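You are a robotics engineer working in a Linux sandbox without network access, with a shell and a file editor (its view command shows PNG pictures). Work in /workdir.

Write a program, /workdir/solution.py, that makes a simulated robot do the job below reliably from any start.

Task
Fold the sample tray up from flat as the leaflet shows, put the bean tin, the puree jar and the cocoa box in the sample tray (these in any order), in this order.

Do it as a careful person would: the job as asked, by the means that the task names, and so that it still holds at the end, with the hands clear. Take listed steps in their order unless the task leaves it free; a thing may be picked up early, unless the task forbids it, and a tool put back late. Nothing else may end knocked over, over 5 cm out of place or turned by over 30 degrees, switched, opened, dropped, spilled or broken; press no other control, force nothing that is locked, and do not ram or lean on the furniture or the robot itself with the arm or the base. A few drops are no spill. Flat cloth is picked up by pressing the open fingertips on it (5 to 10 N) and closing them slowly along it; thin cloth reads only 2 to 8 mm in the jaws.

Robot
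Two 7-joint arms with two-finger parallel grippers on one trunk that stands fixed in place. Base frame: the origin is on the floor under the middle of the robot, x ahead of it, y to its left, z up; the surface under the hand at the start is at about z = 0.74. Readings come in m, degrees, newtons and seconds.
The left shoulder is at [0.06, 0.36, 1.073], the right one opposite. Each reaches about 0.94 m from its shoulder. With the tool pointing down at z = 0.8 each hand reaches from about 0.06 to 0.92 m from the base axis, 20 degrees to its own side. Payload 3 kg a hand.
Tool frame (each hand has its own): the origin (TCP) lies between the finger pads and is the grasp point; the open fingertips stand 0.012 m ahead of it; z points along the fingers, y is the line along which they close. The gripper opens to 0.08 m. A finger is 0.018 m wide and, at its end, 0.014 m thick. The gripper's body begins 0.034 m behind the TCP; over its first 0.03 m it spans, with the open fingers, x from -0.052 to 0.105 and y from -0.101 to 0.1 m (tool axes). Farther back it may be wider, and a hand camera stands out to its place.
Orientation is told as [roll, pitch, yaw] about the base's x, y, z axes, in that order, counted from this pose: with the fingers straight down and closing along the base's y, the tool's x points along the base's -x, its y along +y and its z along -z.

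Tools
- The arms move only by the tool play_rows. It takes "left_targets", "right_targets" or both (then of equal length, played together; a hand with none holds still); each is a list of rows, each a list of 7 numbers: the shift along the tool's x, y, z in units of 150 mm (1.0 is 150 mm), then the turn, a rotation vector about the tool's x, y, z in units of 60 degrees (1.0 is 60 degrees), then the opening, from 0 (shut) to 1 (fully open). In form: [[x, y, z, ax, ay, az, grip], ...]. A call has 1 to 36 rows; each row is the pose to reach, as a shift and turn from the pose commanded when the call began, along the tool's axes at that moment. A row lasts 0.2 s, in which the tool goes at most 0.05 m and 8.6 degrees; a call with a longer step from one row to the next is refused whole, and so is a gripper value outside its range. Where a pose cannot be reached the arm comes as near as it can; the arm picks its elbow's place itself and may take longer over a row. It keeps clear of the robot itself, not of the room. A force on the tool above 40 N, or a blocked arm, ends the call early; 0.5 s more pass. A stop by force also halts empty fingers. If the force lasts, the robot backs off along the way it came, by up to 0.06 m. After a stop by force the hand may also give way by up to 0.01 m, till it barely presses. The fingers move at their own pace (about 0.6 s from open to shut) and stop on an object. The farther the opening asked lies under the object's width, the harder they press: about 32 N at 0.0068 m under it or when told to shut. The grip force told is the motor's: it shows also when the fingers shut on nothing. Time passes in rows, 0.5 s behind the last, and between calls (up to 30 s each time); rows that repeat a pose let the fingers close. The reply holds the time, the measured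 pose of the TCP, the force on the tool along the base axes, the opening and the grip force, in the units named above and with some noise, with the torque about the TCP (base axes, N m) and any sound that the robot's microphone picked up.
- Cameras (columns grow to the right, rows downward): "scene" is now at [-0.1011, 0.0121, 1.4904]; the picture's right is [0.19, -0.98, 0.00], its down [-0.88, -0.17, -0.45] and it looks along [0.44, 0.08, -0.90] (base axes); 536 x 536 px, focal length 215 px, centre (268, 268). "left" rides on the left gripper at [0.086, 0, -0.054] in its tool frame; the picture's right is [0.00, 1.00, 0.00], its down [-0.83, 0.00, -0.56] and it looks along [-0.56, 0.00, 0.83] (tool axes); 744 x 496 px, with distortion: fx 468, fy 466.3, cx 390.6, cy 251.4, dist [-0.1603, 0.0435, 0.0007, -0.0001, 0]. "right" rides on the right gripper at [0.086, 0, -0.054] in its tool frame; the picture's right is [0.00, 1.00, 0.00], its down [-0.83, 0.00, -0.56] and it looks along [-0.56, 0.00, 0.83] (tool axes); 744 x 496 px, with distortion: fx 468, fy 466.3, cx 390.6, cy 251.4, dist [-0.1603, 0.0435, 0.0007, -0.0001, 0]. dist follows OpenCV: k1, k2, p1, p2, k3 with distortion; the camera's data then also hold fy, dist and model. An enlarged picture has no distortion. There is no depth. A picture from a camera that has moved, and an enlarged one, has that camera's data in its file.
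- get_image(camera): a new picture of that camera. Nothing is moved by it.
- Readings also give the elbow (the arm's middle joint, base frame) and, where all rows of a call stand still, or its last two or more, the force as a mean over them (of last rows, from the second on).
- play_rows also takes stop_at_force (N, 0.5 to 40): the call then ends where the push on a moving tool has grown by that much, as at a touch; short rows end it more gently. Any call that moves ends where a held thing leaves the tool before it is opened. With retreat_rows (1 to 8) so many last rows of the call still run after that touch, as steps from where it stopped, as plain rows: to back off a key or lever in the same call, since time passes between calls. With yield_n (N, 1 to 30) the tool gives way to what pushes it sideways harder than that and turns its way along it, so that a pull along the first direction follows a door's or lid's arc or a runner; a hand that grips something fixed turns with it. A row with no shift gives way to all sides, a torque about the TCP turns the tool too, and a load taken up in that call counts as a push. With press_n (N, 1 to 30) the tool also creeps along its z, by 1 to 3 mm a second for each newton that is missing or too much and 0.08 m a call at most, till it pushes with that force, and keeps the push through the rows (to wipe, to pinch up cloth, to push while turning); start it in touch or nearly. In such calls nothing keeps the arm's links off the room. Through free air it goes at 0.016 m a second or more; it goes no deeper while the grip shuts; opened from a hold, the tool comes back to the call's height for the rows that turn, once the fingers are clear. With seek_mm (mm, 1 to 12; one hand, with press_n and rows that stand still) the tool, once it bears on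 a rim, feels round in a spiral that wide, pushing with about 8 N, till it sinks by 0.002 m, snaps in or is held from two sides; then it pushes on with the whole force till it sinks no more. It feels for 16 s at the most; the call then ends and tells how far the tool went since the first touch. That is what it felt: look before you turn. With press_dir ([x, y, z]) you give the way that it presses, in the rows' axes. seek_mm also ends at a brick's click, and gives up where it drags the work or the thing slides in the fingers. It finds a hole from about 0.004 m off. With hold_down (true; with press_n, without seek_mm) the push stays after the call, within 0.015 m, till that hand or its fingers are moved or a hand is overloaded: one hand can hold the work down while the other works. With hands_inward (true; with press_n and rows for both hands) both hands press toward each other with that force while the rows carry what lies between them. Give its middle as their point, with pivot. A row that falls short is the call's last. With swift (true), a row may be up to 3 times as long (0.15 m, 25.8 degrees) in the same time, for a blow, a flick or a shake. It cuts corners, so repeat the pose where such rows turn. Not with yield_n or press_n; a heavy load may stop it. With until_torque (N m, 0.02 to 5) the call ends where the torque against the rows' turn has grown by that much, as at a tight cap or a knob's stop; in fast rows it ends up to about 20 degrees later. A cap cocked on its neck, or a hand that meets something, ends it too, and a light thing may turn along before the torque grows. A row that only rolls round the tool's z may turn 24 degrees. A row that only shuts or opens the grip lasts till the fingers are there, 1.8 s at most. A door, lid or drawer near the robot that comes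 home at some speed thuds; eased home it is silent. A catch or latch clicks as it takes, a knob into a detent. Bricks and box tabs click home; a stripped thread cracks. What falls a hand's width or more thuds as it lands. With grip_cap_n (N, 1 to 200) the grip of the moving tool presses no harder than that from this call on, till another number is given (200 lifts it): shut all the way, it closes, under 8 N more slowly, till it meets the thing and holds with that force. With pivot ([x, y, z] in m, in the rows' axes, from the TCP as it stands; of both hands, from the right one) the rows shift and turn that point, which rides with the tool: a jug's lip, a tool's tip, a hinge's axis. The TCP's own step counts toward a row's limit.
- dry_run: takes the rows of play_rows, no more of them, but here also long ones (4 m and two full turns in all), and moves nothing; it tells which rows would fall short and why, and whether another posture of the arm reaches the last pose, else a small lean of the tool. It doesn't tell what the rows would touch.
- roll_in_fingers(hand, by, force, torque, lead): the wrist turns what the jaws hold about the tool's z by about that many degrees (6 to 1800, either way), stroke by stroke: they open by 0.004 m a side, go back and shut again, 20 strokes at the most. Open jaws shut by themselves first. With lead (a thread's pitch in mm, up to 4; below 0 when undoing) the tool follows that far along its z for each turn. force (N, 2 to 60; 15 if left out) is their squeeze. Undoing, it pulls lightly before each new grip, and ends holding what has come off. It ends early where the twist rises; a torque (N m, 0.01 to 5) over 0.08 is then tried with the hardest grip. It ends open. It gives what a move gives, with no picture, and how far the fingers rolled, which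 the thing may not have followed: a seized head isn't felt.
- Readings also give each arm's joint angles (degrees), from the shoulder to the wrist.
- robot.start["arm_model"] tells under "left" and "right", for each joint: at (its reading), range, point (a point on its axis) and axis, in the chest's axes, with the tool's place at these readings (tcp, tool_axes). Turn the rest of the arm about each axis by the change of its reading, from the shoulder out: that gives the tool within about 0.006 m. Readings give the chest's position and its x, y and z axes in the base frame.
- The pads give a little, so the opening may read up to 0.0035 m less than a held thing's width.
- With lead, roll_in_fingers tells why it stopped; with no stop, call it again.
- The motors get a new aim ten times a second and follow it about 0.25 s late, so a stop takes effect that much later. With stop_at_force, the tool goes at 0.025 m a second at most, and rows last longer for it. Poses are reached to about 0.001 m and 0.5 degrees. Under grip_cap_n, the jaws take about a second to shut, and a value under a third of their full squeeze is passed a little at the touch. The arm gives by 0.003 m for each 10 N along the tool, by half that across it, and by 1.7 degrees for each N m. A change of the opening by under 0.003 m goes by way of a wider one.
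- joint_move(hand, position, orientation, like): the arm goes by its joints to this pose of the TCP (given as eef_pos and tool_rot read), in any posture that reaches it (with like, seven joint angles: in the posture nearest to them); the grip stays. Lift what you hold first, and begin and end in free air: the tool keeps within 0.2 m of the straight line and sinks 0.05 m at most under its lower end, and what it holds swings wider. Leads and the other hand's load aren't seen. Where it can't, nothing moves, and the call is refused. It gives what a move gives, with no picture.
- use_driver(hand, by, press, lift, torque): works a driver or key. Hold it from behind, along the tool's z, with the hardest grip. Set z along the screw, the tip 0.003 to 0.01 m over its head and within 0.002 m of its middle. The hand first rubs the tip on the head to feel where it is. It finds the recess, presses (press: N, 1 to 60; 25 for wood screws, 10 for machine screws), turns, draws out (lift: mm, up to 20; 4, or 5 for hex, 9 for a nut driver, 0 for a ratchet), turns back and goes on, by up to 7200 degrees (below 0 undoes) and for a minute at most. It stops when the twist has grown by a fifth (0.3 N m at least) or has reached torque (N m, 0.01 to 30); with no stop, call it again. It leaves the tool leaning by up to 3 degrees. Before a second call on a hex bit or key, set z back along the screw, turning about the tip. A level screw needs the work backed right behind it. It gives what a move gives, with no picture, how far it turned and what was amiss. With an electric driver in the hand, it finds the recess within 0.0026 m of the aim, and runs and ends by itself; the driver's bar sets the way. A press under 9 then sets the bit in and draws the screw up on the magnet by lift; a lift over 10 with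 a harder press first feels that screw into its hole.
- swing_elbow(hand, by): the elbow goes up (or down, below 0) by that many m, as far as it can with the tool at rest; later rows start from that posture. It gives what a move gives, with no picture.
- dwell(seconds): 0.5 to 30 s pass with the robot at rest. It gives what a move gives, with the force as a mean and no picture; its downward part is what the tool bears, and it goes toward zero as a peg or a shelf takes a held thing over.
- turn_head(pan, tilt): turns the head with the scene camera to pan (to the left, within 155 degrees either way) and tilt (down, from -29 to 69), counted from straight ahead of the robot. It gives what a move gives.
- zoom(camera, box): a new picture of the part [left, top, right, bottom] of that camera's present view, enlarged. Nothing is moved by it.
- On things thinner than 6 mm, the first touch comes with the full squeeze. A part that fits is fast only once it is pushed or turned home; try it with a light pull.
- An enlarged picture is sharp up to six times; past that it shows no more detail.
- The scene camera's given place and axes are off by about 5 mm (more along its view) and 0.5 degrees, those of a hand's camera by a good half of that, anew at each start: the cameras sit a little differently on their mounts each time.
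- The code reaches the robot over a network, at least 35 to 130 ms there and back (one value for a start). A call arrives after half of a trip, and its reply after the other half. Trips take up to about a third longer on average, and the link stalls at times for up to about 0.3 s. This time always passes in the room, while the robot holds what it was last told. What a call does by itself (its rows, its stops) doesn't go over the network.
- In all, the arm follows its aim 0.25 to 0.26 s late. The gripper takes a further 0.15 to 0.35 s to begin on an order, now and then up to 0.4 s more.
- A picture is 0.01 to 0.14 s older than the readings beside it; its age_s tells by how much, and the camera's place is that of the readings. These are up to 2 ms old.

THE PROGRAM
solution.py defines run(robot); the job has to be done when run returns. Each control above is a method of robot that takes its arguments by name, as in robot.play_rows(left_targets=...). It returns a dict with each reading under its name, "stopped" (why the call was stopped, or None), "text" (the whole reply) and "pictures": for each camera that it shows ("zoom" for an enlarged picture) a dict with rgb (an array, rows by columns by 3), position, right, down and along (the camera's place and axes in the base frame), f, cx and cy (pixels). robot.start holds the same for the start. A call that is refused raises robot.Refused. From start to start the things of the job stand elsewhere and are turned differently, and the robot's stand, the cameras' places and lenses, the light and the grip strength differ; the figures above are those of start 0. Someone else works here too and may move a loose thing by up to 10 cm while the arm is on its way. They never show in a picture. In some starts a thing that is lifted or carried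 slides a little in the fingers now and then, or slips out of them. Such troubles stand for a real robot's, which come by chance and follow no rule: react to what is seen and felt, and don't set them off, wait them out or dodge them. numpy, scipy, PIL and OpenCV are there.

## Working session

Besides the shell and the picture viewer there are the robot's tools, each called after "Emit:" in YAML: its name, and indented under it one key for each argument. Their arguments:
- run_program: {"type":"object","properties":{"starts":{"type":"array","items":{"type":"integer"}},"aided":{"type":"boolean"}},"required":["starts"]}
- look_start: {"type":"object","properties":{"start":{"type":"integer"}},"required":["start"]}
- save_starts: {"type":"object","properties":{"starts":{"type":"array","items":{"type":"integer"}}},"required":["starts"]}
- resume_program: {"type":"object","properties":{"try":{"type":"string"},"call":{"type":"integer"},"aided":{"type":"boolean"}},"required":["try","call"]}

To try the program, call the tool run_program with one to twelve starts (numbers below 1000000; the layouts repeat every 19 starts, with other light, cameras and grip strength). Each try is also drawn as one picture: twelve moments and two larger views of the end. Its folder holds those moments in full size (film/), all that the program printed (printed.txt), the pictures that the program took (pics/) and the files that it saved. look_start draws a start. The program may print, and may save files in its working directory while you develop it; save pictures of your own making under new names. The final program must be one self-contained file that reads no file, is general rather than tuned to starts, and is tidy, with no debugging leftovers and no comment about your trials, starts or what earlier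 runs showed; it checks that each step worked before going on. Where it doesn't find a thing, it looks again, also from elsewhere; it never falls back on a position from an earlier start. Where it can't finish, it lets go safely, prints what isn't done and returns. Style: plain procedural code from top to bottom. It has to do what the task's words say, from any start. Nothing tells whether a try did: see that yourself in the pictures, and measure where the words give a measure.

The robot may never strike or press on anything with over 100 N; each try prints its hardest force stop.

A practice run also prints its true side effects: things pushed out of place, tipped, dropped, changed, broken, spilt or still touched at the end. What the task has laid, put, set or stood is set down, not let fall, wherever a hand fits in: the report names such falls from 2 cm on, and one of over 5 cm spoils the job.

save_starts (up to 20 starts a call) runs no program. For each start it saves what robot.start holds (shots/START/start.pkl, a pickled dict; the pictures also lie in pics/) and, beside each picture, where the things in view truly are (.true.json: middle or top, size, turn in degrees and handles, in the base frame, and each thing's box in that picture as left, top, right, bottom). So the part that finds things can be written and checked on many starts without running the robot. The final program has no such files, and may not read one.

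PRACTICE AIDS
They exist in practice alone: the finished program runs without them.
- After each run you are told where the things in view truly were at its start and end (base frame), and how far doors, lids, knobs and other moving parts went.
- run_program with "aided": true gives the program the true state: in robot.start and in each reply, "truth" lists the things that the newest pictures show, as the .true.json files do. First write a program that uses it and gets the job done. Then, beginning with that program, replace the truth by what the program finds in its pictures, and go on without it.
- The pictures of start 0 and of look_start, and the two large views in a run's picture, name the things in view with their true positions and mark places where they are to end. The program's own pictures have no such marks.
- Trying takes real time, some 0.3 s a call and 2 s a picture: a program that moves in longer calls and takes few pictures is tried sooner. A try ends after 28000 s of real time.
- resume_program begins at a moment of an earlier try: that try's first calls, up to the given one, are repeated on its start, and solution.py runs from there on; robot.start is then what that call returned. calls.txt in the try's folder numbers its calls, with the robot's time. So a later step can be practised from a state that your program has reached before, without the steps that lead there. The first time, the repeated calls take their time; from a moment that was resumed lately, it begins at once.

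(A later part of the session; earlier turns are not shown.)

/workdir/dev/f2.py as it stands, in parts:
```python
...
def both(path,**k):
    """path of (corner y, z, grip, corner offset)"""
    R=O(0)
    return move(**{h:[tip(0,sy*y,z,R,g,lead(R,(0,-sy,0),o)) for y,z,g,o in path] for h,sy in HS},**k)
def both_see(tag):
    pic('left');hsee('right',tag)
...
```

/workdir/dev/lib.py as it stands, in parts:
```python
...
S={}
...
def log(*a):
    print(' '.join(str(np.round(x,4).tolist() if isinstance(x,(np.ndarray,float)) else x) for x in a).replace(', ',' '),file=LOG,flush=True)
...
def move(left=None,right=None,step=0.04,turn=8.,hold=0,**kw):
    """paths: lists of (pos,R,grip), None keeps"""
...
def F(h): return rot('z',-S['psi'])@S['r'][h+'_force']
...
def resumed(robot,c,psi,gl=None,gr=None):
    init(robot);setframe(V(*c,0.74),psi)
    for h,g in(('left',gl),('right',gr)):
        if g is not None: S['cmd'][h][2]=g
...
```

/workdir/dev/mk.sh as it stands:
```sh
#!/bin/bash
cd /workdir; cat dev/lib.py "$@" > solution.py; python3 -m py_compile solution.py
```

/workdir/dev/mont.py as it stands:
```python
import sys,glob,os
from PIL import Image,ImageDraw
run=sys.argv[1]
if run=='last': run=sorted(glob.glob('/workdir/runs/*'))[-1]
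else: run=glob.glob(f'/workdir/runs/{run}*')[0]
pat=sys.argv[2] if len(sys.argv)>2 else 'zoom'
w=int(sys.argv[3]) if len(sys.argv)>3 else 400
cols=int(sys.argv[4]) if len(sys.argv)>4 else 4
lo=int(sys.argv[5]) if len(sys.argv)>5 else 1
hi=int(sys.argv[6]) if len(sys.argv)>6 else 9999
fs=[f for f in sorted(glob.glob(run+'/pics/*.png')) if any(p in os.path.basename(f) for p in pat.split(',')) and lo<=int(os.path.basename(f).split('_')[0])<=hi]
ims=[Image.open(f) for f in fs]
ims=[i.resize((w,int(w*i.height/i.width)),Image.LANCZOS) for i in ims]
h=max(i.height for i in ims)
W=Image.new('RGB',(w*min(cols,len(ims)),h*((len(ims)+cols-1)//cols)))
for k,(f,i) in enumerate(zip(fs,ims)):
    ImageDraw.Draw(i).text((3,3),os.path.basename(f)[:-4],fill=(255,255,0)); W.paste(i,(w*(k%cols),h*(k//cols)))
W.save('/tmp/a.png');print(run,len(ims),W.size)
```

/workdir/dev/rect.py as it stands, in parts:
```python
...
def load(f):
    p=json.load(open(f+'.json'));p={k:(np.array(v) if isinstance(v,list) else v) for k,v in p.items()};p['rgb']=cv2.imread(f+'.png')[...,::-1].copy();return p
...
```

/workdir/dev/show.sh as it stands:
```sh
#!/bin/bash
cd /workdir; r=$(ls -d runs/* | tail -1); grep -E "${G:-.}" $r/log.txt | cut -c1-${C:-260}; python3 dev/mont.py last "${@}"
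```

View /tmp/a.png

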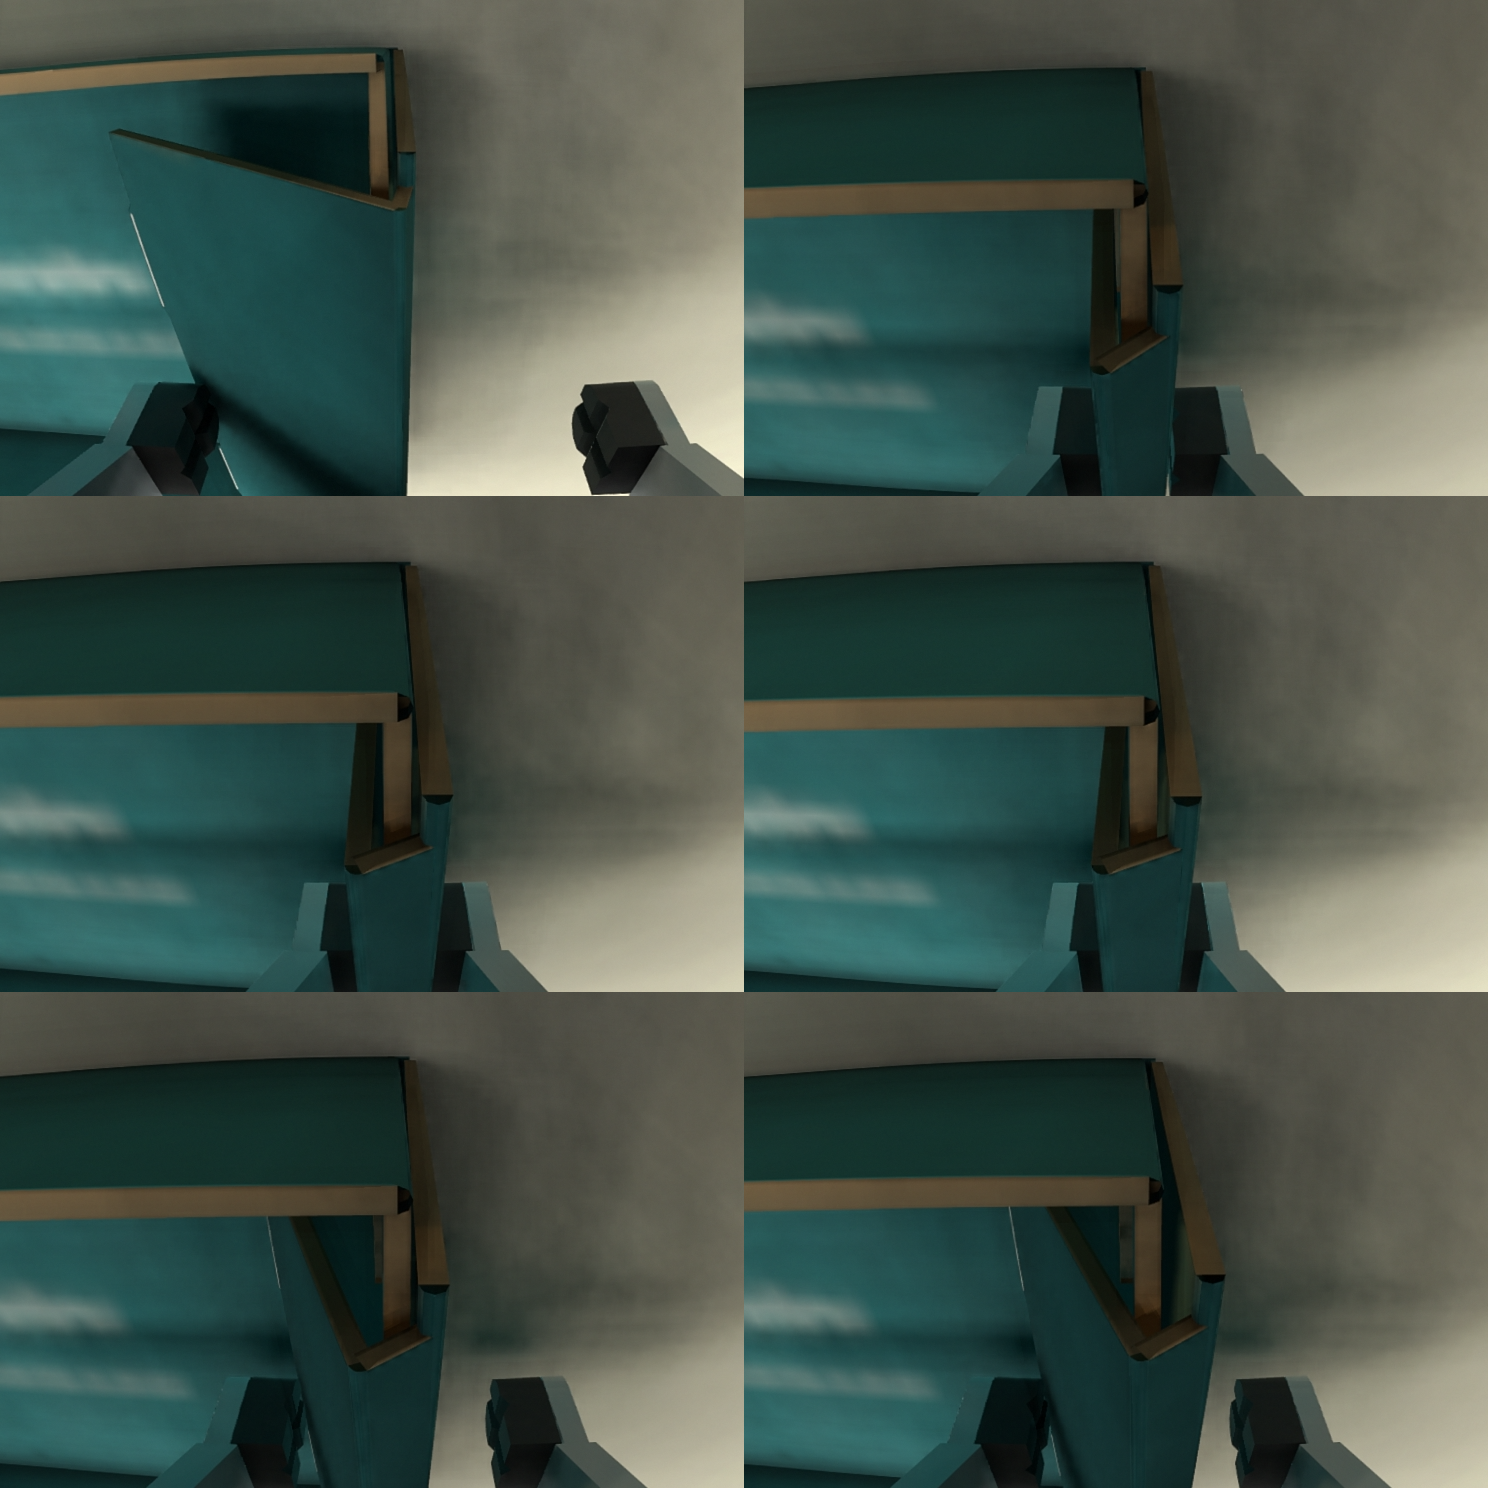

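```bash
cd /workdir; cat > dev/e12.py <<'E'
def main(robot):
    resumed(robot,(0.456,0.0395),0.1,0.09,0.09)
    both([(104,16,0.11,0)],hold=2);both_see('s')
    for y,z in((103.5,13),(103,11),(102.5,9.5),(102,8),(102,7),(102,6),(102,5)):
        both([(y,z,0.11,0)],step=0.0005,hold=2);both_see(z)
        if max(F('left')[2],F('right')[2])>28: break
    both([(y,z,0,0)],hold=4);both_see('pinch')
    both([(y,z,0.5,0)],hold=4);both_see('open')
    both([(104,18,0.5,0)],hold=2);both_see('up')
E
dev/mk.sh dev/f2.py dev/e12.py; sed -n 148,156p runs/030_start0/calls.txt | cut -c1-150
```

```text
148 297.9 s get_image
149 300.2 s play_rows
150 300.3 s get_image
151 300.4 s get_image
152 302.2 s play_rows
153 302.3 s get_image
154 302.4 s get_image
155 304.0 s play_rows
156 304.1 s get_image
```

Emit:
resume_program:
  try: "030_start0"
  call: 151
  aided: true

```text
start 0: the program ran to its end; ended at 318 s after 29 calls; force stops 1, the hardest at 40 N; side effects: sample tray right side is still touched; sample tray right inner is still touched; sample tray left side is still touched; sample tray left inner is still touched; sample tray right roll is still touched; sample tray left roll is still touched; picture: runs/031_start0/film.png
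truly, at the start (base frame, m): sample tray middle [0.496, 0.041, 0.741], turned 84.0 degrees; bean tin middle [0.476, 0.354, 0.765], turned 27.0 degrees; sample tray inside top [0.492, 0.041, 0.742], turned 84.0 degrees; puree jar middle [0.576, -0.257, 0.764], turned 158.0 degrees; cocoa box middle [0.36, -0.274, 0.763], turned -75.0 degrees; sample tray left front ear middle [0.574, -0.101, 0.741], turned to 0.0 degrees (shut 90.0, open 0.0); sample tray left inner wall middle [0.474, -0.154, 0.741], turned to 0.0 degrees (shut 90.0, open 0.0); sample tray left wall top middle [0.478, -0.123, 0.741], turned to 0.0 degrees (shut 90.0, open 0.0); sample tray left outer wall middle [0.481, -0.093, 0.741], turned to 0.0 degrees (shut 90.0, open 0.0); sample tray right outer wall middle [0.51, 0.175, 0.741], turned to 0.0 degrees (shut 90.0, open 0.0); sample tray right wall top middle [0.514, 0.205, 0.741], turned to 0.0 degrees (shut 90.0, open 0.0); sample tray right front ear middle [0.603, 0.163, 0.741], turned to 0.0 degrees (shut 90.0, open 0.0); sample tray right inner wall middle [0.517, 0.235, 0.741], turned to 0.0 degrees (shut 90.0, open 0.0); sample tray right back ear middle [0.418, 0.183, 0.741], turned to 0.0 degrees (shut 90.0, open 0.0); sample tray front wall middle [0.59, 0.031, 0.741], turned to 0.0 degrees (shut 90.0, open 0.0); sample tray back wall middle [0.402, 0.051, 0.741], turned to 0.0 degrees (shut 90.0, open 0.0)
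truly, at the end (base frame, m): sample tray middle [0.458, 0.04, 0.741], turned 90.0 degrees; bean tin middle [0.48, 0.53, 0.765], turned 27.0 degrees; sample tray inside top [0.454, 0.04, 0.742], turned 90.0 degrees; puree jar middle [0.576, -0.257, 0.764], turned 158.0 degrees; cocoa box middle [0.36, -0.274, 0.763], turned -75.0 degrees; sample tray right outer wall middle [0.458, 0.145, 0.77], turned to 89.9 degrees (shut 90.0, open 0.0); sample tray left outer wall middle [0.458, -0.066, 0.77], turned to 89.7 degrees (shut 90.0, open 0.0); sample tray right inner wall middle [0.458, 0.141, 0.771], turned to 103.7 degrees (shut 90.0, open 0.0); sample tray left inner wall middle [0.458, -0.062, 0.771], turned to 103.5 degrees (shut 90.0, open 0.0); sample tray left wall top middle [0.458, -0.064, 0.799], turned to 76.8 degrees (shut 90.0, open 0.0); sample tray right wall top middle [0.458, 0.143, 0.799], turned to 76.7 degrees (shut 90.0, open 0.0); sample tray right back ear middle [0.418, 0.143, 0.771], turned to 89.6 degrees (shut 90.0, open 0.0); sample tray left back ear middle [0.418, -0.064, 0.771], turned to 89.6 degrees (shut 90.0, open 0.0); sample tray front wall middle [0.527, 0.039, 0.769], turned to 84.4 degrees (shut 90.0, open 0.0); sample tray back wall middle [0.389, 0.04, 0.769], turned to 84.4 degrees (shut 90.0, open 0.0); leaflet middle [0.806, 0.039, 0.873], turned -94.0 degrees
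truly, parts that move: sample tray left front ear turns from 90 (shut) to 0 (open) degrees: 0 at the start, 0 to 0 on the way, 0 at the end; sample tray left inner wall turns from 90 (shut) to 0 (open) degrees: 0 at the start, 0 to 127.4 on the way, 103.5 at the end; sample tray left wall top turns from 90 (shut) to 0 (open) degrees: 0 at the start, 0 to 76.9 on the way, 76.8 at the end; sample tray left outer wall turns from 90 (shut) to 0 (open) degrees: 0 at the start, 0 to 90.5 on the way, 89.7 at the end; sample tray right outer wall turns from 90 (shut) to 0 (open) degrees: 0 at the start, 0 to 90.5 on the way, 89.9 at the end; sample tray right wall top turns from 90 (shut) to 0 (open) degrees: 0 at the start, 0 to 76.7 on the way, 76.7 at the end; sample tray right front ear turns from 90 (shut) to 0 (open) degrees: 0 at the start, 0 to 0 on the way, 0 at the end; sample tray right inner wall turns from 90 (shut) to 0 (open) degrees: 0 at the start, 0 to 127.3 on the way, 103.7 at the end
```

```bash
cd /workdir; C=300 dev/show.sh left 500 3
```

```text
frame [0.456 0.0395 0.74] 0.1
#1 l [0.2 103.5 15.7] e0.6 F [-0.0 -0.4 -0.1] g8.0 r [0.2 -104.3 15.8] e0.4 F [0.0 0.2 -0.7] g9.1
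SEE 3 s bw=84 fw=84 lbe=90 liw=126 low=90 lwt=52 rbe=90 riw=126 row=90 rwt=53 [0.457 0.039 0.741] 90.0 0
#4 l [0.6 103.8 15.3] e2.4 F [0.5 0.7 6.8] g8.1 r [0.5 -103.9 15.3] e2.4 F [-0.3 -0.7 5.2] g9.0
SEE 6 13 bw=84 fw=84 lbe=90 liw=125 low=90 lwt=53 rbe=90 riw=124 row=90 rwt=55 [0.457 0.04 0.741] 90.0 0
#7 l [0.5 103.2 15.2] e4.2 F [-0.9 1.6 9.3] g8.1 r [0.8 -103.5 15.2] e4.3 F [0.1 -2.3 8.6] g9.0
SEE 9 11 bw=84 fw=84 lbe=90 liw=121 low=90 lwt=57 rbe=90 riw=119 row=90 rwt=59 [0.457 0.04 0.741] 90.0 0
#10 l [0.9 102.7 14.4] e5.0 F [-1.4 4.6 12.0] g8.1 r [0.8 -102.6 14.2] e4.8 F [-1.4 -4.3 11.7] g9.0
SEE 12 9.5 bw=84 fw=84 lbe=90 liw=110 low=90 lwt=67 rbe=90 riw=111 row=90 rwt=67 [0.457 0.04 0.741] 90.0 0
#13 l [1.0 102.6 13.7] e5.8 F [-3.2 5.2 14.9] g8.3 r [0.8 -102.4 14.0] e6.1 F [-1.6 -5.5 13.7] g8.8
SEE 15 8 bw=84 fw=84 lbe=90 liw=104 low=90 lwt=74 rbe=90 riw=104 row=90 rwt=74 [0.457 0.04 0.741] 90.0 0
#16 l [1.1 102.6 13.7] e6.8 F [-3.3 6.0 17.2] g8.3 r [0.9 -102.5 14.0] e7.1 F [-2.1 -4.9 16.1] g8.9
SEE 18 7 bw=84 fw=84 lbe=90 liw=104 low=90 lwt=74 rbe=90 riw=104 row=90 rwt=74 [0.457 0.04 0.741] 90.0 0
#19 l [1.1 102.6 13.7] e7.8 F [-5.2 6.2 20.7] g8.3 r [0.9 -102.1 13.9] e7.9 F [-6.3 -6.4 19.8] g8.8
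SEE 21 6 bw=84 fw=84 lbe=90 liw=104 low=90 lwt=73 rbe=90 riw=104 row=90 rwt=74 [0.457 0.04 0.741] 90.0 0
#22 l [1.1 102.6 13.7] e8.8 F [-5.0 7.8 23.4] g8.3 r [1.0 -102.1 13.9] e8.9 F [-3.9 -6.2 21.8] g8.8
SEE 24 5 bw=84 fw=84 lbe=90 liw=104 low=90 lwt=73 rbe=90 riw=104 row=90 rwt=74 [0.457 0.04 0.741] 90.0 0
#25 l [2.1 103.6 13.8] e9.2 F [0.3 0.8 1.8] g5.9 r [2.5 -103.6 13.9] e9.4 F [0.4 0.2 -0.6] g6.1 stopped in row 5
ABORT stopped in row 5 (right hand): the force on the tool passed its limit at 40 N (the readings are from after the stop); the commanded pose is now the measured one
SEE 29  bw=84 fw=84 lbe=90 liw=104 low=90 lwt=77 rbe=90 riw=104 row=90 rwt=77 [0.458 0.04 0.741] 90.0 0
/workdir/runs/031_start0 9 (1500, 999)
```

View /tmp/a.png

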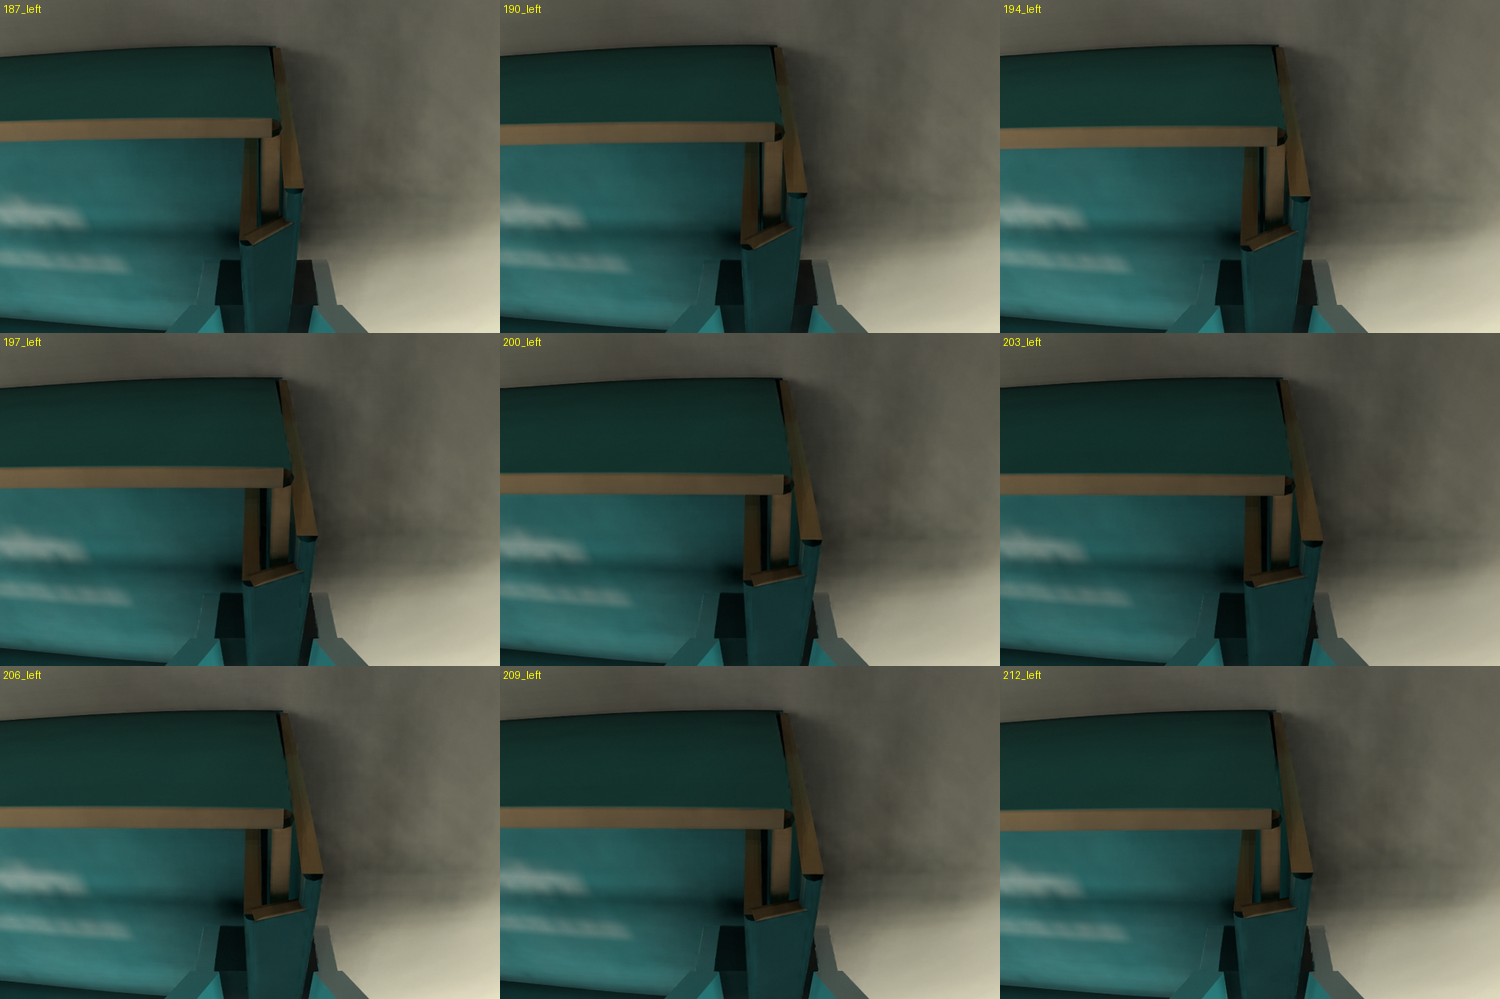

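```bash
cd /workdir; cat > dev/e12b.py <<'E'
def main(robot):
    resumed(robot,(0.458,0.040),0.1,0,0)
    move(left=(None,None,0.15),right=(None,None,0.15),hold=3);both_see('o1')
    move(left=(None,None,0.5),right=(None,None,0.5),hold=3);both_see('o2')
    both([(104,30,0.5,0)],hold=2);both_see('up')
    log(S['r']['text'])
E
dev/mk.sh dev/f2.py dev/e12b.py; tail -6 runs/031_start0/calls.txt | cut -c1-150
```

```text
175 315.8 s get_image
176 317.6 s play_rows
177 317.6 s get_image
178 317.7 s get_image
179 317.8 s get_image
180 317.9 s zoom
```

Emit:
resume_program:
  try: "031_start0"
  call: 176
  aided: true

```text
start 0: the program ran to its end; ended at 323 s after 9 calls; force stops 1, the hardest at 40 N; side effects: sample tray right inner is still touched; sample tray left inner is still touched; picture: runs/032_start0/film.png
truly, at the start (base frame, m): sample tray middle [0.496, 0.041, 0.741], turned 84.0 degrees; bean tin middle [0.476, 0.354, 0.765], turned 27.0 degrees; sample tray inside top [0.492, 0.041, 0.742], turned 84.0 degrees; puree jar middle [0.576, -0.257, 0.764], turned 158.0 degrees; cocoa box middle [0.36, -0.274, 0.763], turned -75.0 degrees; sample tray left front ear middle [0.574, -0.101, 0.741], turned to 0.0 degrees (shut 90.0, open 0.0); sample tray left inner wall middle [0.474, -0.154, 0.741], turned to 0.0 degrees (shut 90.0, open 0.0); sample tray left wall top middle [0.478, -0.123, 0.741], turned to 0.0 degrees (shut 90.0, open 0.0); sample tray left outer wall middle [0.481, -0.093, 0.741], turned to 0.0 degrees (shut 90.0, open 0.0); sample tray right outer wall middle [0.51, 0.175, 0.741], turned to 0.0 degrees (shut 90.0, open 0.0); sample tray right wall top middle [0.514, 0.205, 0.741], turned to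 0.0 degrees (shut 90.0, open 0.0); sample tray right front ear middle [0.603, 0.163, 0.741], turned to 0.0 degrees (shut 90.0, open 0.0); sample tray right inner wall middle [0.517, 0.235, 0.741], turned to 0.0 degrees (shut 90.0, open 0.0); sample tray right back ear middle [0.418, 0.183, 0.741], turned to 0.0 degrees (shut 90.0, open 0.0); sample tray front wall middle [0.59, 0.031, 0.741], turned to 0.0 degrees (shut 90.0, open 0.0); sample tray back wall middle [0.402, 0.051, 0.741], turned to 0.0 degrees (shut 90.0, open 0.0)
truly, at the end (base frame, m): sample tray middle [0.457, 0.04, 0.741], turned 90.0 degrees; bean tin middle [0.48, 0.53, 0.765], turned 27.0 degrees; sample tray inside top [0.453, 0.04, 0.742], turned 90.0 degrees; puree jar middle [0.576, -0.257, 0.764], turned 158.0 degrees; cocoa box middle [0.36, -0.274, 0.763], turned -75.0 degrees; sample tray left outer wall middle [0.457, -0.066, 0.77], turned to 88.2 degrees (shut 90.0, open 0.0); sample tray right outer wall middle [0.458, 0.147, 0.77], turned to 88.1 degrees (shut 90.0, open 0.0); sample tray left inner wall middle [0.457, -0.049, 0.777], turned to 97.1 degrees (shut 90.0, open 0.0); sample tray right inner wall middle [0.458, 0.13, 0.777], turned to 96.3 degrees (shut 90.0, open 0.0); sample tray right wall top middle [0.458, 0.146, 0.8], turned to 53.9 degrees (shut 90.0, open 0.0); sample tray left wall top middle [0.457, -0.065, 0.799], turned to 54.5 degrees (shut 90.0, open 0.0); sample tray right back ear middle [0.418, 0.144, 0.771], turned to 89.3 degrees (shut 90.0, open 0.0); sample tray left back ear middle [0.417, -0.063, 0.771], turned to 89.3 degrees (shut 90.0, open 0.0); sample tray front wall middle [0.526, 0.04, 0.769], turned to 84.4 degrees (shut 90.0, open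 0.0); sample tray back wall middle [0.388, 0.041, 0.769], turned to 84.4 degrees (shut 90.0, open 0.0); leaflet middle [0.806, 0.039, 0.873], turned -94.0 degrees
truly, parts that move: sample tray left front ear turns from 90 (shut) to 0 (open) degrees: 0 at the start, 0 to 0 on the way, 0 at the end; sample tray left inner wall turns from 90 (shut) to 0 (open) degrees: 0 at the start, 0 to 125.8 on the way, 97.1 at the end; sample tray left wall top turns from 90 (shut) to 0 (open) degrees: 0 at the start, 0 to 76.9 on the way, 54.5 at the end; sample tray left outer wall turns from 90 (shut) to 0 (open) degrees: 0 at the start, 0 to 90.5 on the way, 88.2 at the end; sample tray right outer wall turns from 90 (shut) to 0 (open) degrees: 0 at the start, 0 to 90.5 on the way, 88.1 at the end; sample tray right wall top turns from 90 (shut) to 0 (open) degrees: 0 at the start, 0 to 76.7 on the way, 53.9 at the end; sample tray right front ear turns from 90 (shut) to 0 (open) degrees: 0 at the start, 0 to 0 on the way, 0 at the end; sample tray right inner wall turns from 90 (shut) to 0 (open) degrees: 0 at the start, 0 to 125.7 on the way, 96.3 at the end
```

```bash
cd /workdir; C=300 dev/show.sh left,right 500 3
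```

```text
frame [0.458 0.04 0.74] 0.1
#1 l [-0.0 103.2 14.1] e0.3 F [0.0 0.6 1.1] g12.1 r [0.3 -103.8 14.1] e0.5 F [-0.6 0.1 2.8] g12.2
SEE 3 o1 bw=84 fw=84 lbe=90 liw=105 low=90 lwt=71 rbe=90 riw=106 row=90 rwt=73 [0.458 0.039 0.741] 90.0 0
#4 l [-0.0 103.1 14.1] e0.3 F [-0.8 -0.1 3.0] g40.1 r [0.3 -103.6 14.5] e0.9 F [-0.1 -0.4 2.4] g40.2
SEE 6 o2 bw=84 fw=84 lbe=90 liw=92 low=90 lwt=67 rbe=90 riw=106 row=90 rwt=73 [0.458 0.039 0.741] 90.0 0
#7 l [-0.1 103.9 29.9] e0.2 F [0.2 -1.2 0.0] g40.3 r [-0.8 -103.8 29.1] e1.2 F [0.5 0.3 0.1] g40.2
SEE 9 up bw=84 fw=84 lbe=89 liw=97 low=88 lwt=54 rbe=89 riw=96 row=88 rwt=54 [0.457 0.04 0.741] 90.0 0
t: 322.7
left_eef_pos: [0.4577 0.1439 0.7819]
left_tool_rot: [-0.1 0.1 0.0]
left_force: [0.2 -1.2 0.0]
left_mean force: [-0.4 -0.69 -0.09]
left_ft_torque: [0.0 -0.01 -0.02]
left_finger_gap: 0.0403
left_grip_force: 0.1
left_joint angles: [11.3 21.5 13.7 144.3 -18.4 15.5 41.8]
left_elbow: [0.2427 0.3026 1.3348]
right_eef_pos: [0.4574 -0.0638 0.7811]
right_tool_rot: [-0.1 0.0 0.0]
right_force: [0.5 0.3 0.1]
right_mean force: [-0.07 0.39 0.19]
right_ft_torque: [-0.03 0.02 -0.01]
right_finger_gap: 0.0402
right_grip_force: 0.1
right_joint angles: [24.7 25.2 10.1 136.4 -13.1 19.3 46.2]
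right_elbow: [0.2461 -0.2578 1.3241]
left joints allow a turn about the tool's z of: [280.0 -140.0]
right joints allow a turn about the tool's z of: [130.0 -290.0]
chest position: [-0.0001 0.0001 1.0728]
chest axes: [[1.0 0.0 0.0] [0.0 1.0 0.0] [0.0 0.0 1.0]]
head pan tilt: [0.1 50.1]
stops so far: 1 the hardest at 40 N
/workdir/runs/032_start0 6 (1500, 666)
```

```bash
cd /workdir; cat > dev/e12.py <<'E'
def main(robot):
    resumed(robot,(0.4565,0.0398),0.1,0.09,0.09)
    both([(103.7,16,0.11,0)],hold=2)
    both([(103.7,16,0,0)],hold=8,grip_cap_n=5);both_see('s')
    for y,z in((103.5,13),(103.2,11),(103,9.5),(103,8),(103,7),(103,6),(103,5),(103,4)):
        both([(y,z,0,0)],step=0.0005,hold=2);both_see(z)
        if max(F('left')[2],F('right')[2])>28: break
    both([(y,z,0.5,0)],hold=4);both_see('open')
    both([(104,30,0.5,0)],hold=2);both_see('up')
E
dev/mk.sh dev/f2.py dev/e12.py
```

```text
(no output)
```

Emit:
resume_program:
  try: "030_start0"
  call: 151
  aided: true

```text
start 0: the program ran to its end; ended at 325 s after 34 calls; force stops 0; side effects: none; picture: runs/033_start0/film.png
truly, at the start (base frame, m): sample tray middle [0.496, 0.041, 0.741], turned 84.0 degrees; bean tin middle [0.476, 0.354, 0.765], turned 27.0 degrees; sample tray inside top [0.492, 0.041, 0.742], turned 84.0 degrees; puree jar middle [0.576, -0.257, 0.764], turned 158.0 degrees; cocoa box middle [0.36, -0.274, 0.763], turned -75.0 degrees; sample tray left front ear middle [0.574, -0.101, 0.741], turned to 0.0 degrees (shut 90.0, open 0.0); sample tray left inner wall middle [0.474, -0.154, 0.741], turned to 0.0 degrees (shut 90.0, open 0.0); sample tray left wall top middle [0.478, -0.123, 0.741], turned to 0.0 degrees (shut 90.0, open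 0.0); sample tray left outer wall middle [0.481, -0.093, 0.741], turned to 0.0 degrees (shut 90.0, open 0.0); sample tray right outer wall middle [0.51, 0.175, 0.741], turned to 0.0 degrees (shut 90.0, open 0.0); sample tray right wall top middle [0.514, 0.205, 0.741], turned to 0.0 degrees (shut 90.0, open 0.0); sample tray right front ear middle [0.603, 0.163, 0.741], turned to 0.0 degrees (shut 90.0, open 0.0); sample tray right inner wall middle [0.517, 0.235, 0.741], turned to 0.0 degrees (shut 90.0, open 0.0); sample tray right back ear middle [0.418, 0.183, 0.741], turned to 0.0 degrees (shut 90.0, open 0.0); sample tray front wall middle [0.59, 0.031, 0.741], turned to 0.0 degrees (shut 90.0, open 0.0); sample tray back wall middle [0.402, 0.051, 0.741], turned to 0.0 degrees (shut 90.0, open 0.0)
truly, at the end (base frame, m): sample tray middle [0.458, 0.04, 0.741], turned 90.0 degrees; bean tin middle [0.48, 0.53, 0.765], turned 27.0 degrees; sample tray inside top [0.454, 0.04, 0.742], turned 90.0 degrees; puree jar middle [0.576, -0.257, 0.764], turned 158.0 degrees; cocoa box middle [0.36, -0.274, 0.763], turned -75.0 degrees; sample tray left inner wall middle [0.458, -0.061, 0.77], turned to 91.7 degrees (shut 90.0, open 0.0); sample tray left outer wall middle [0.458, -0.067, 0.77], turned to 89.5 degrees (shut 90.0, open 0.0); sample tray right outer wall middle [0.458, 0.146, 0.77], turned to 89.5 degrees (shut 90.0, open 0.0); sample tray right inner wall middle [0.458, 0.14, 0.77], turned to 91.2 degrees (shut 90.0, open 0.0); sample tray right wall top middle [0.458, 0.143, 0.798], turned to 88.0 degrees (shut 90.0, open 0.0); sample tray left wall top middle [0.458, -0.064, 0.798], turned to 87.6 degrees (shut 90.0, open 0.0); sample tray left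 back ear middle [0.419, -0.064, 0.771], turned to 89.5 degrees (shut 90.0, open 0.0); sample tray right back ear middle [0.419, 0.143, 0.771], turned to 89.5 degrees (shut 90.0, open 0.0); sample tray back wall middle [0.39, 0.04, 0.769], turned to 84.7 degrees (shut 90.0, open 0.0); sample tray front wall middle [0.527, 0.04, 0.769], turned to 84.7 degrees (shut 90.0, open 0.0); leaflet middle [0.806, 0.039, 0.873], turned -94.0 degrees
truly, parts that move: sample tray left front ear turns from 90 (shut) to 0 (open) degrees: 0 at the start, 0 to 0 on the way, 0 at the end; sample tray left inner wall turns from 90 (shut) to 0 (open) degrees: 0 at the start, 0 to 125.9 on the way, 91.7 at the end; sample tray left wall top turns from 90 (shut) to 0 (open) degrees: 0 at the start, 0 to 88.7 on the way, 87.6 at the end; sample tray left outer wall turns from 90 (shut) to 0 (open) degrees: 0 at the start, 0 to 90.4 on the way, 89.5 at the end; sample tray right outer wall turns from 90 (shut) to 0 (open) degrees: 0 at the start, 0 to 90.5 on the way, 89.5 at the end; sample tray right wall top turns from 90 (shut) to 0 (open) degrees: 0 at the start, 0 to 89.1 on the way, 88 at the end; sample tray right front ear turns from 90 (shut) to 0 (open) degrees: 0 at the start, 0 to 0 on the way, 0 at the end; sample tray right inner wall turns from 90 (shut) to 0 (open) degrees: 0 at the start, 0 to 125.8 on the way, 91.2 at the end
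```

```bash
cd /workdir; C=300 dev/show.sh left 500 3
```

```text
frame [0.4565 0.0398 0.74] 0.1
#1 l [-0.1 103.5 15.9] e0.2 F [-0.2 -0.1 0.1] g8.4 r [0.3 -103.9 16.3] e0.5 F [-0.4 0.2 -0.1] g9.2
#2 l [-0.4 103.2 15.9] e0.6 F [-0.2 0.3 -0.1] g6.3 r [0.5 -103.8 16.0] e0.6 F [0.6 -1.0 -0.5] g6.0
SEE 4 s bw=84 fw=84 lbe=90 liw=125 low=90 lwt=54 rbe=90 riw=124 row=90 rwt=55 [0.457 0.04 0.741] 90.0 0
#5 l [-0.3 103.5 15.1] e2.1 F [-0.5 -2.5 4.6] g6.4 r [0.6 -103.5 15.3] e2.4 F [-0.7 -1.2 4.5] g6.0
SEE 7 13 bw=84 fw=84 lbe=90 liw=124 low=90 lwt=55 rbe=90 riw=124 row=90 rwt=56 [0.457 0.04 0.741] 90.0 0
#8 l [0.3 103.0 14.9] e3.9 F [-4.9 1.8 13.0] g6.4 r [0.7 -104.1 15.2] e4.3 F [1.5 -2.3 9.2] g6.0
SEE 10 11 bw=84 fw=84 lbe=90 liw=122 low=90 lwt=58 rbe=90 riw=122 row=90 rwt=58 [0.457 0.039 0.741] 90.0 0
#11 l [0.6 103.1 14.4] e4.9 F [-1.6 0.0 12.0] g6.4 r [0.8 -104.1 14.9] e5.6 F [-1.0 -6.0 12.4] g6.2
SEE 13 9.5 bw=84 fw=84 lbe=90 liw=118 low=90 lwt=62 rbe=90 riw=116 row=90 rwt=64 [0.457 0.039 0.741] 90.0 0
#14 l [0.8 103.0 13.7] e5.7 F [-1.6 2.0 16.5] g6.6 r [0.8 -103.9 14.6] e6.7 F [-2.3 -5.8 17.5] g6.2
SEE 16 8 bw=84 fw=84 lbe=90 liw=114 low=90 lwt=67 rbe=90 riw=103 row=90 rwt=77 [0.458 0.039 0.741] 90.0 0
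#17 l [0.7 103.0 12.9] e5.9 F [-4.3 6.0 17.4] g6.6 r [1.0 -104.0 14.2] e7.3 F [-6.4 -7.5 15.9] g6.3
SEE 19 7 bw=85 fw=85 lbe=90 liw=108 low=90 lwt=72 rbe=90 riw=93 row=90 rwt=87 [0.458 0.039 0.741] 90.0 0
#20 l [0.7 103.0 12.8] e6.8 F [-1.9 1.1 17.4] g6.6 r [1.2 -104.0 13.8] e7.9 F [-3.7 -5.9 20.9] g6.3 heard: click click
SEE 22 6 bw=85 fw=85 lbe=90 liw=104 low=90 lwt=77 rbe=90 riw=92 row=90 rwt=88 [0.458 0.039 0.741] 90.0 0
#23 l [0.9 102.9 12.7] e7.7 F [-2.3 3.5 21.0] g6.6 r [1.3 -104.0 13.3] e8.4 F [-3.8 -6.8 21.7] g6.2
SEE 25 5 bw=85 fw=85 lbe=90 liw=97 low=90 lwt=84 rbe=90 riw=92 row=90 rwt=89 [0.458 0.039 0.741] 90.0 0
#26 l [1.0 103.0 12.7] e8.7 F [-3.0 4.1 22.5] g6.6 r [1.2 -104.0 12.6] e8.7 F [-2.1 -6.4 20.7] g6.2 heard: click click
SEE 28 4 bw=85 fw=85 lbe=90 liw=92 low=90 lwt=89 rbe=90 riw=91 row=90 rwt=89 [0.458 0.039 0.741] 90.0 0
#29 l [1.6 103.2 12.9] e9.0 F [0.2 0.2 -0.2] g40.3 r [2.0 -103.8 13.1] e9.3 F [-1.2 0.2 1.1] g40.3
SEE 31 open bw=85 fw=85 lbe=90 liw=92 low=90 lwt=88 rbe=90 riw=91 row=90 rwt=88 [0.458 0.04 0.741] 90.0 0
#32 l [0.2 104.4 30.2] e0.5 F [-0.4 0.6 -0.4] g40.3 r [-0.5 -104.2 29.2] e1.0 F [-0.3 -0.4 -0.2] g40.3
SEE 34 up bw=85 fw=85 lbe=90 liw=92 low=90 lwt=88 rbe=90 riw=91 row=90 rwt=88 [0.458 0.04 0.741] 90.0 0
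/workdir/runs/033_start0 11 (1500, 1332)
```

View /workdir/runs/033_start0/film.png

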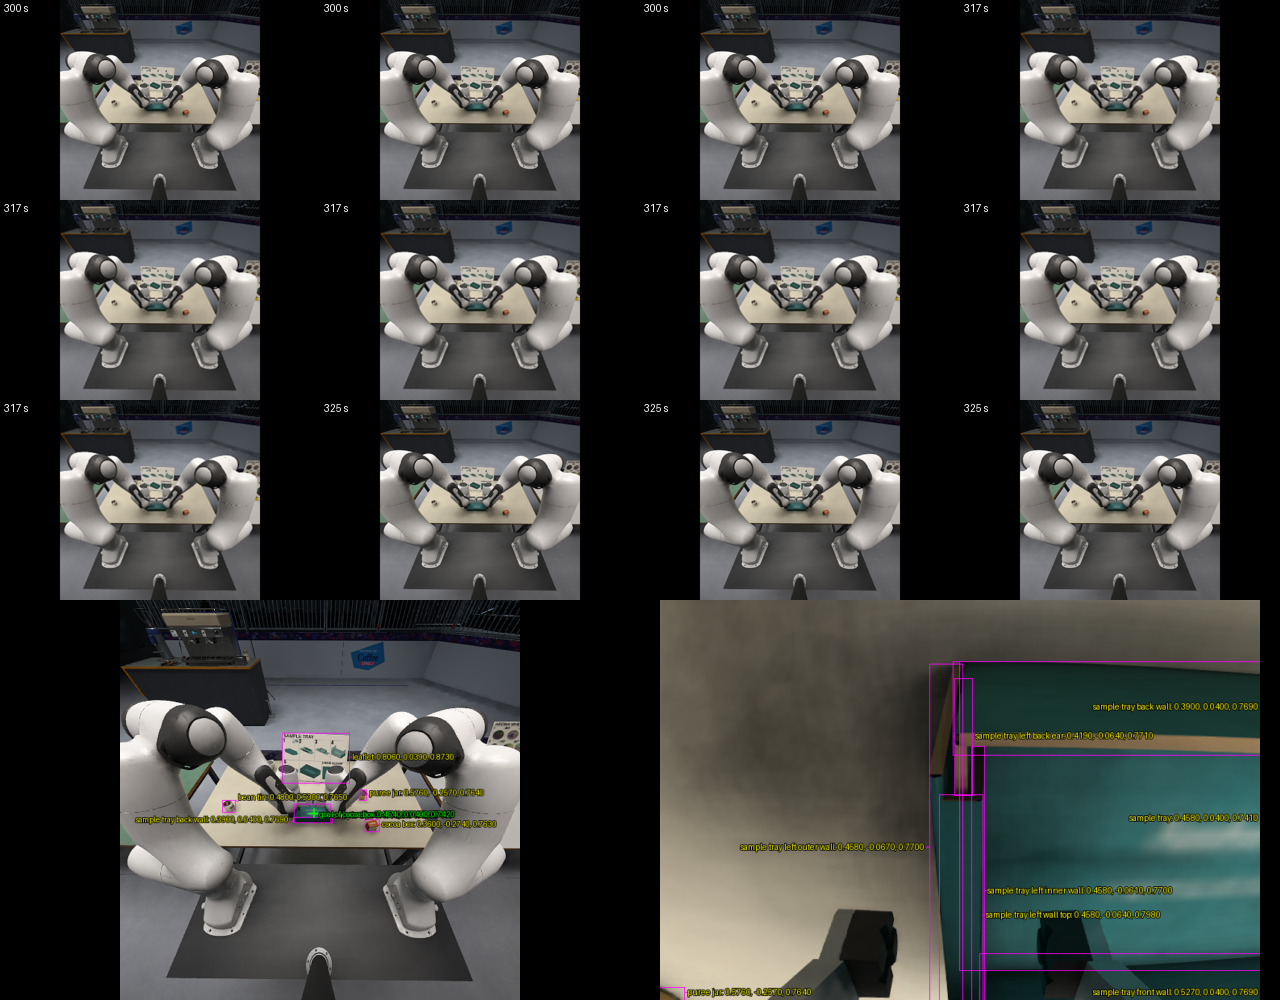

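```bash
cd /workdir; ls shots/0 shots/0/pics; python3 - <<'E'
import json,glob,pickle,numpy as np
for s in range(19):
    T={}
    for f in glob.glob(f'shots/{s}/pics/*.true.json'):
        t=json.load(open(f));t=t['things'] if isinstance(t,dict) else t
        for x in t:T[x['name']]=x
    st=pickle.load(open(f'shots/{s}/start.pkl','rb'))
    o=[]
    for n in('sample tray','leaflet','bean tin','puree jar','cocoa box'):
        if n in T:o.append(f"{n.split()[-1]} {T[n]['centre'][0]:.3f},{T[n]['centre'][1]:.3f},{(T[n]['yaw']%180-90):.0f}")
        else:o.append(n.split()[-1]+' -')
    oth=[n for n in T if not n.startswith('sample tray') and n not in('leaflet','bean tin','puree jar','cocoa box')]
    print(s,' | '.join(o),[(n,T[n]['centre'][:2]) for n in oth],np.round(st['left_eef_pos'],2),np.round(st['right_eef_pos'],2),T['sample tray']['size'],T['sample tray']['centre'][2])
E
```

```text
shots/0:
pics
start.pkl

shots/0/pics:
000_left.json
000_left.png
000_left.true.json
000_right.json
000_right.png
000_right.true.json
000_scene.json
000_scene.png
000_scene.true.json
0 tray 0.496,0.041,-6 | leaflet - | tin 0.476,0.354,-63 | jar 0.576,-0.257,68 | box 0.360,-0.274,15 [] [0.52 0.15 1.08] [ 0.62 -0.24  1.  ] [0.211, 0.132, 0.002] 0.741
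1 tray 0.519,0.003,32 | leaflet 0.795,-0.048,-5 | tin 0.496,0.425,71 | jar 0.513,-0.305,65 | box 0.407,-0.384,-76 [] [0.63 0.16 1.05] [ 0.59 -0.25  0.98] [0.211, 0.132, 0.002] 0.741
2 tray 0.616,-0.098,-13 | leaflet - | tin 0.512,0.259,-45 | jar 0.523,-0.284,16 | box 0.762,-0.350,16 [] [0.63 0.12 1.08] [ 0.49 -0.31  1.06] [0.211, 0.132, 0.002] 0.741
3 tray 0.467,-0.231,10 | leaflet 0.798,0.002,-3 | tin 0.348,0.465,-59 | jar 0.303,-0.216,73 | box 0.517,0.074,36 [] [0.58 0.17 1.07] [ 0.6 -0.3  1. ] [0.211, 0.132, 0.002] 0.741
4 tray 0.573,0.027,44 | leaflet - | tin 0.477,0.397,16 | jar 0.669,-0.321,-89 | box 0.602,-0.240,39 [] [0.54 0.22 1.03] [ 0.6  -0.21  0.98] [0.211, 0.132, 0.002] 0.741
5 tray 0.461,-0.065,35 | leaflet - | tin 0.463,0.294,-64 | jar 0.378,-0.362,-26 | box 0.490,-0.280,36 [] [0.55 0.1  1.05] [ 0.5  -0.33  1.06] [0.211, 0.132, 0.002] 0.741
6 tray 0.439,0.051,-35 | leaflet 0.802,-0.025,-4 | tin 0.406,0.418,40 | jar 0.317,-0.173,60 | box 0.573,-0.136,-47 [] [0.51 0.23 1.03] [ 0.59 -0.16  1.08] [0.211, 0.132, 0.002] 0.741
7 tray 0.495,0.129,-3 | leaflet 0.739,0.073,1 | tin 0.367,0.384,-15 | jar 0.530,-0.154,11 | box 0.377,-0.363,67 [] [0.61 0.3  1.08] [ 0.64 -0.15  0.98] [0.211, 0.132, 0.002] 0.741
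8 tray 0.431,-0.073,-35 | leaflet - | tin 0.496,0.321,70 | jar 0.588,-0.433,88 | box 0.441,-0.465,6 [] [0.41 0.05 1.05] [ 0.42 -0.37  0.98] [0.211, 0.132, 0.002] 0.741
9 tray 0.358,-0.079,-3 | leaflet 0.753,-0.086,-2 | tin 0.414,0.308,73 | jar 0.555,-0.297,11 | box 0.579,-0.381,33 [] [0.57 0.16 1.01] [ 0.48 -0.35  0.98] [0.211, 0.132, 0.002] 0.741
10 tray 0.526,0.138,-21 | leaflet 0.803,0.082,5 | tin 0.362,0.355,-48 | jar 0.489,-0.357,14 | box 0.527,-0.197,37 [] [0.63 0.27 1.03] [ 0.62 -0.19  0.99] [0.211, 0.132, 0.002] 0.741
11 tray 0.428,-0.052,22 | leaflet - | tin 0.382,0.252,73 | jar 0.579,-0.343,1 | box 0.406,-0.348,0 [] [0.48 0.07 1.03] [ 0.48 -0.38  1.02] [0.211, 0.132, 0.002] 0.741
12 tray 0.377,0.101,-25 | leaflet - | tin 0.361,0.552,-68 | jar 0.581,-0.111,-21 | box 0.552,-0.237,49 [] [0.46 0.28 0.99] [ 0.48 -0.07  1.05] [0.211, 0.132, 0.002] 0.741
13 tray 0.695,0.114,-32 | leaflet - | tin 0.614,0.408,73 | jar 0.714,-0.269,-86 | box 0.623,-0.420,79 [] [0.62 0.29 1.06] [ 0.5  -0.23  1.04] [0.211, 0.132, 0.002] 0.741
14 tray 0.440,-0.136,-28 | leaflet 0.808,-0.040,6 | tin 0.483,0.300,28 | jar 0.641,-0.202,42 | box 0.633,-0.317,-29 [] [0.62 0.14 1.04] [ 0.47 -0.31  1.06] [0.211, 0.132, 0.002] 0.741
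15 tray 0.690,-0.022,3 | leaflet - | tin 0.536,0.259,13 | jar 0.600,-0.260,15 | box 0.755,-0.298,71 [] [0.61 0.19 1.01] [ 0.48 -0.32  1.02] [0.211, 0.132, 0.002] 0.741
16 tray 0.379,0.025,-28 | leaflet 0.706,0.098,-12 | tin 0.603,0.456,-72 | jar 0.376,-0.235,71 | box 0.467,-0.286,33 [] [0.49 0.16 0.98] [ 0.61 -0.3   1.03] [0.211, 0.132, 0.002] 0.741
17 tray 0.371,-0.018,17 | leaflet 0.797,-0.031,-2 | tin 0.483,0.367,-9 | jar 0.370,-0.446,-1 | box 0.625,-0.191,88 [] [0.55 0.12 1.02] [ 0.57 -0.4   1.  ] [0.211, 0.132, 0.002] 0.741
18 tray 0.468,0.157,-18 | leaflet 0.873,-0.017,4 | tin 0.628,0.451,47 | jar 0.543,-0.155,-58 | box 0.580,-0.276,55 [] [0.59 0.35 1.07] [ 0.67 -0.19  1.  ] [0.211, 0.132, 0.002] 0.741
```

```bash
cd /workdir; cat dev/rect.py; python3 - <<'E'
from PIL import Image,ImageDraw
W=Image.new('RGB',(400*5,400*4))
for s in range(19):
    im=Image.open(f'shots/{s}/pics/000_scene.png').crop((68,20,468,420));ImageDraw.Draw(im).text((3,3),str(s),fill=(255,255,0))
    W.paste(im,(400*(s%5),400*(s//5)))
W.save('/tmp/a.png')
E
```

```text
import json,sys,cv2,numpy as np
def load(f):
    p=json.load(open(f+'.json'));p={k:(np.array(v) if isinstance(v,list) else v) for k,v in p.items()};p['rgb']=cv2.imread(f+'.png')[...,::-1].copy();return p
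def proj(p,X):
    d=X-p['position'];z=d@p['along'];x=d@p['right']/z;y=d@p['down']/z
    if 'dist' in p:
        k1,k2,p1,p2,k3=p['dist'];r=x*x+y*y;g=1+k1*r+k2*r*r+k3*r**3
        x,y=x*g+2*p1*x*y+p2*(r+2*x*x),y*g+p1*(r+2*y*y)+2*p2*x*y
    return np.stack([p['cx']+p['f']*x,p['cy']+p.get('fy',p['f'])*y],-1)
if __name__=='__main__':
    p=load('runs/004_start9/pics/006_zoom');print({k:v for k,v in p.items() if k!='rgb'})
    a=np.radians(87.1);eu=np.array([np.cos(a),np.sin(a),0]);ev=np.array([-np.sin(a),np.cos(a),0])
    k=3
    u,v=np.meshgrid(np.arange(-240*k,240*k)/k/1000,np.arange(-135*k,135*k)/k/1000)
    X=np.array([0.358,-0.079,0.742])+u[...,None]*eu+v[...,None]*ev
    m=proj(p,X).astype('f4');im=cv2.remap(p['rgb'],m[...,0],m[...,1],cv2.INTER_CUBIC)
    for t in range(-240,240,10):
        cv2.line(im,((t+240)*k,0),((t+240)*k,14 if t%50 else 30),(255,0,0));
        if t%50==0: cv2.putText(im,str(t),((t+240)*k,42),0,.4,(255,0,0))
    for t in range(-130,135,10): cv2.line(im,(0,(t+135)*k),(14 if t%50 else 30,(t+135)*k),(255,0,0))
    cv2.imwrite('/tmp/a.png',im[...,::-1])
```

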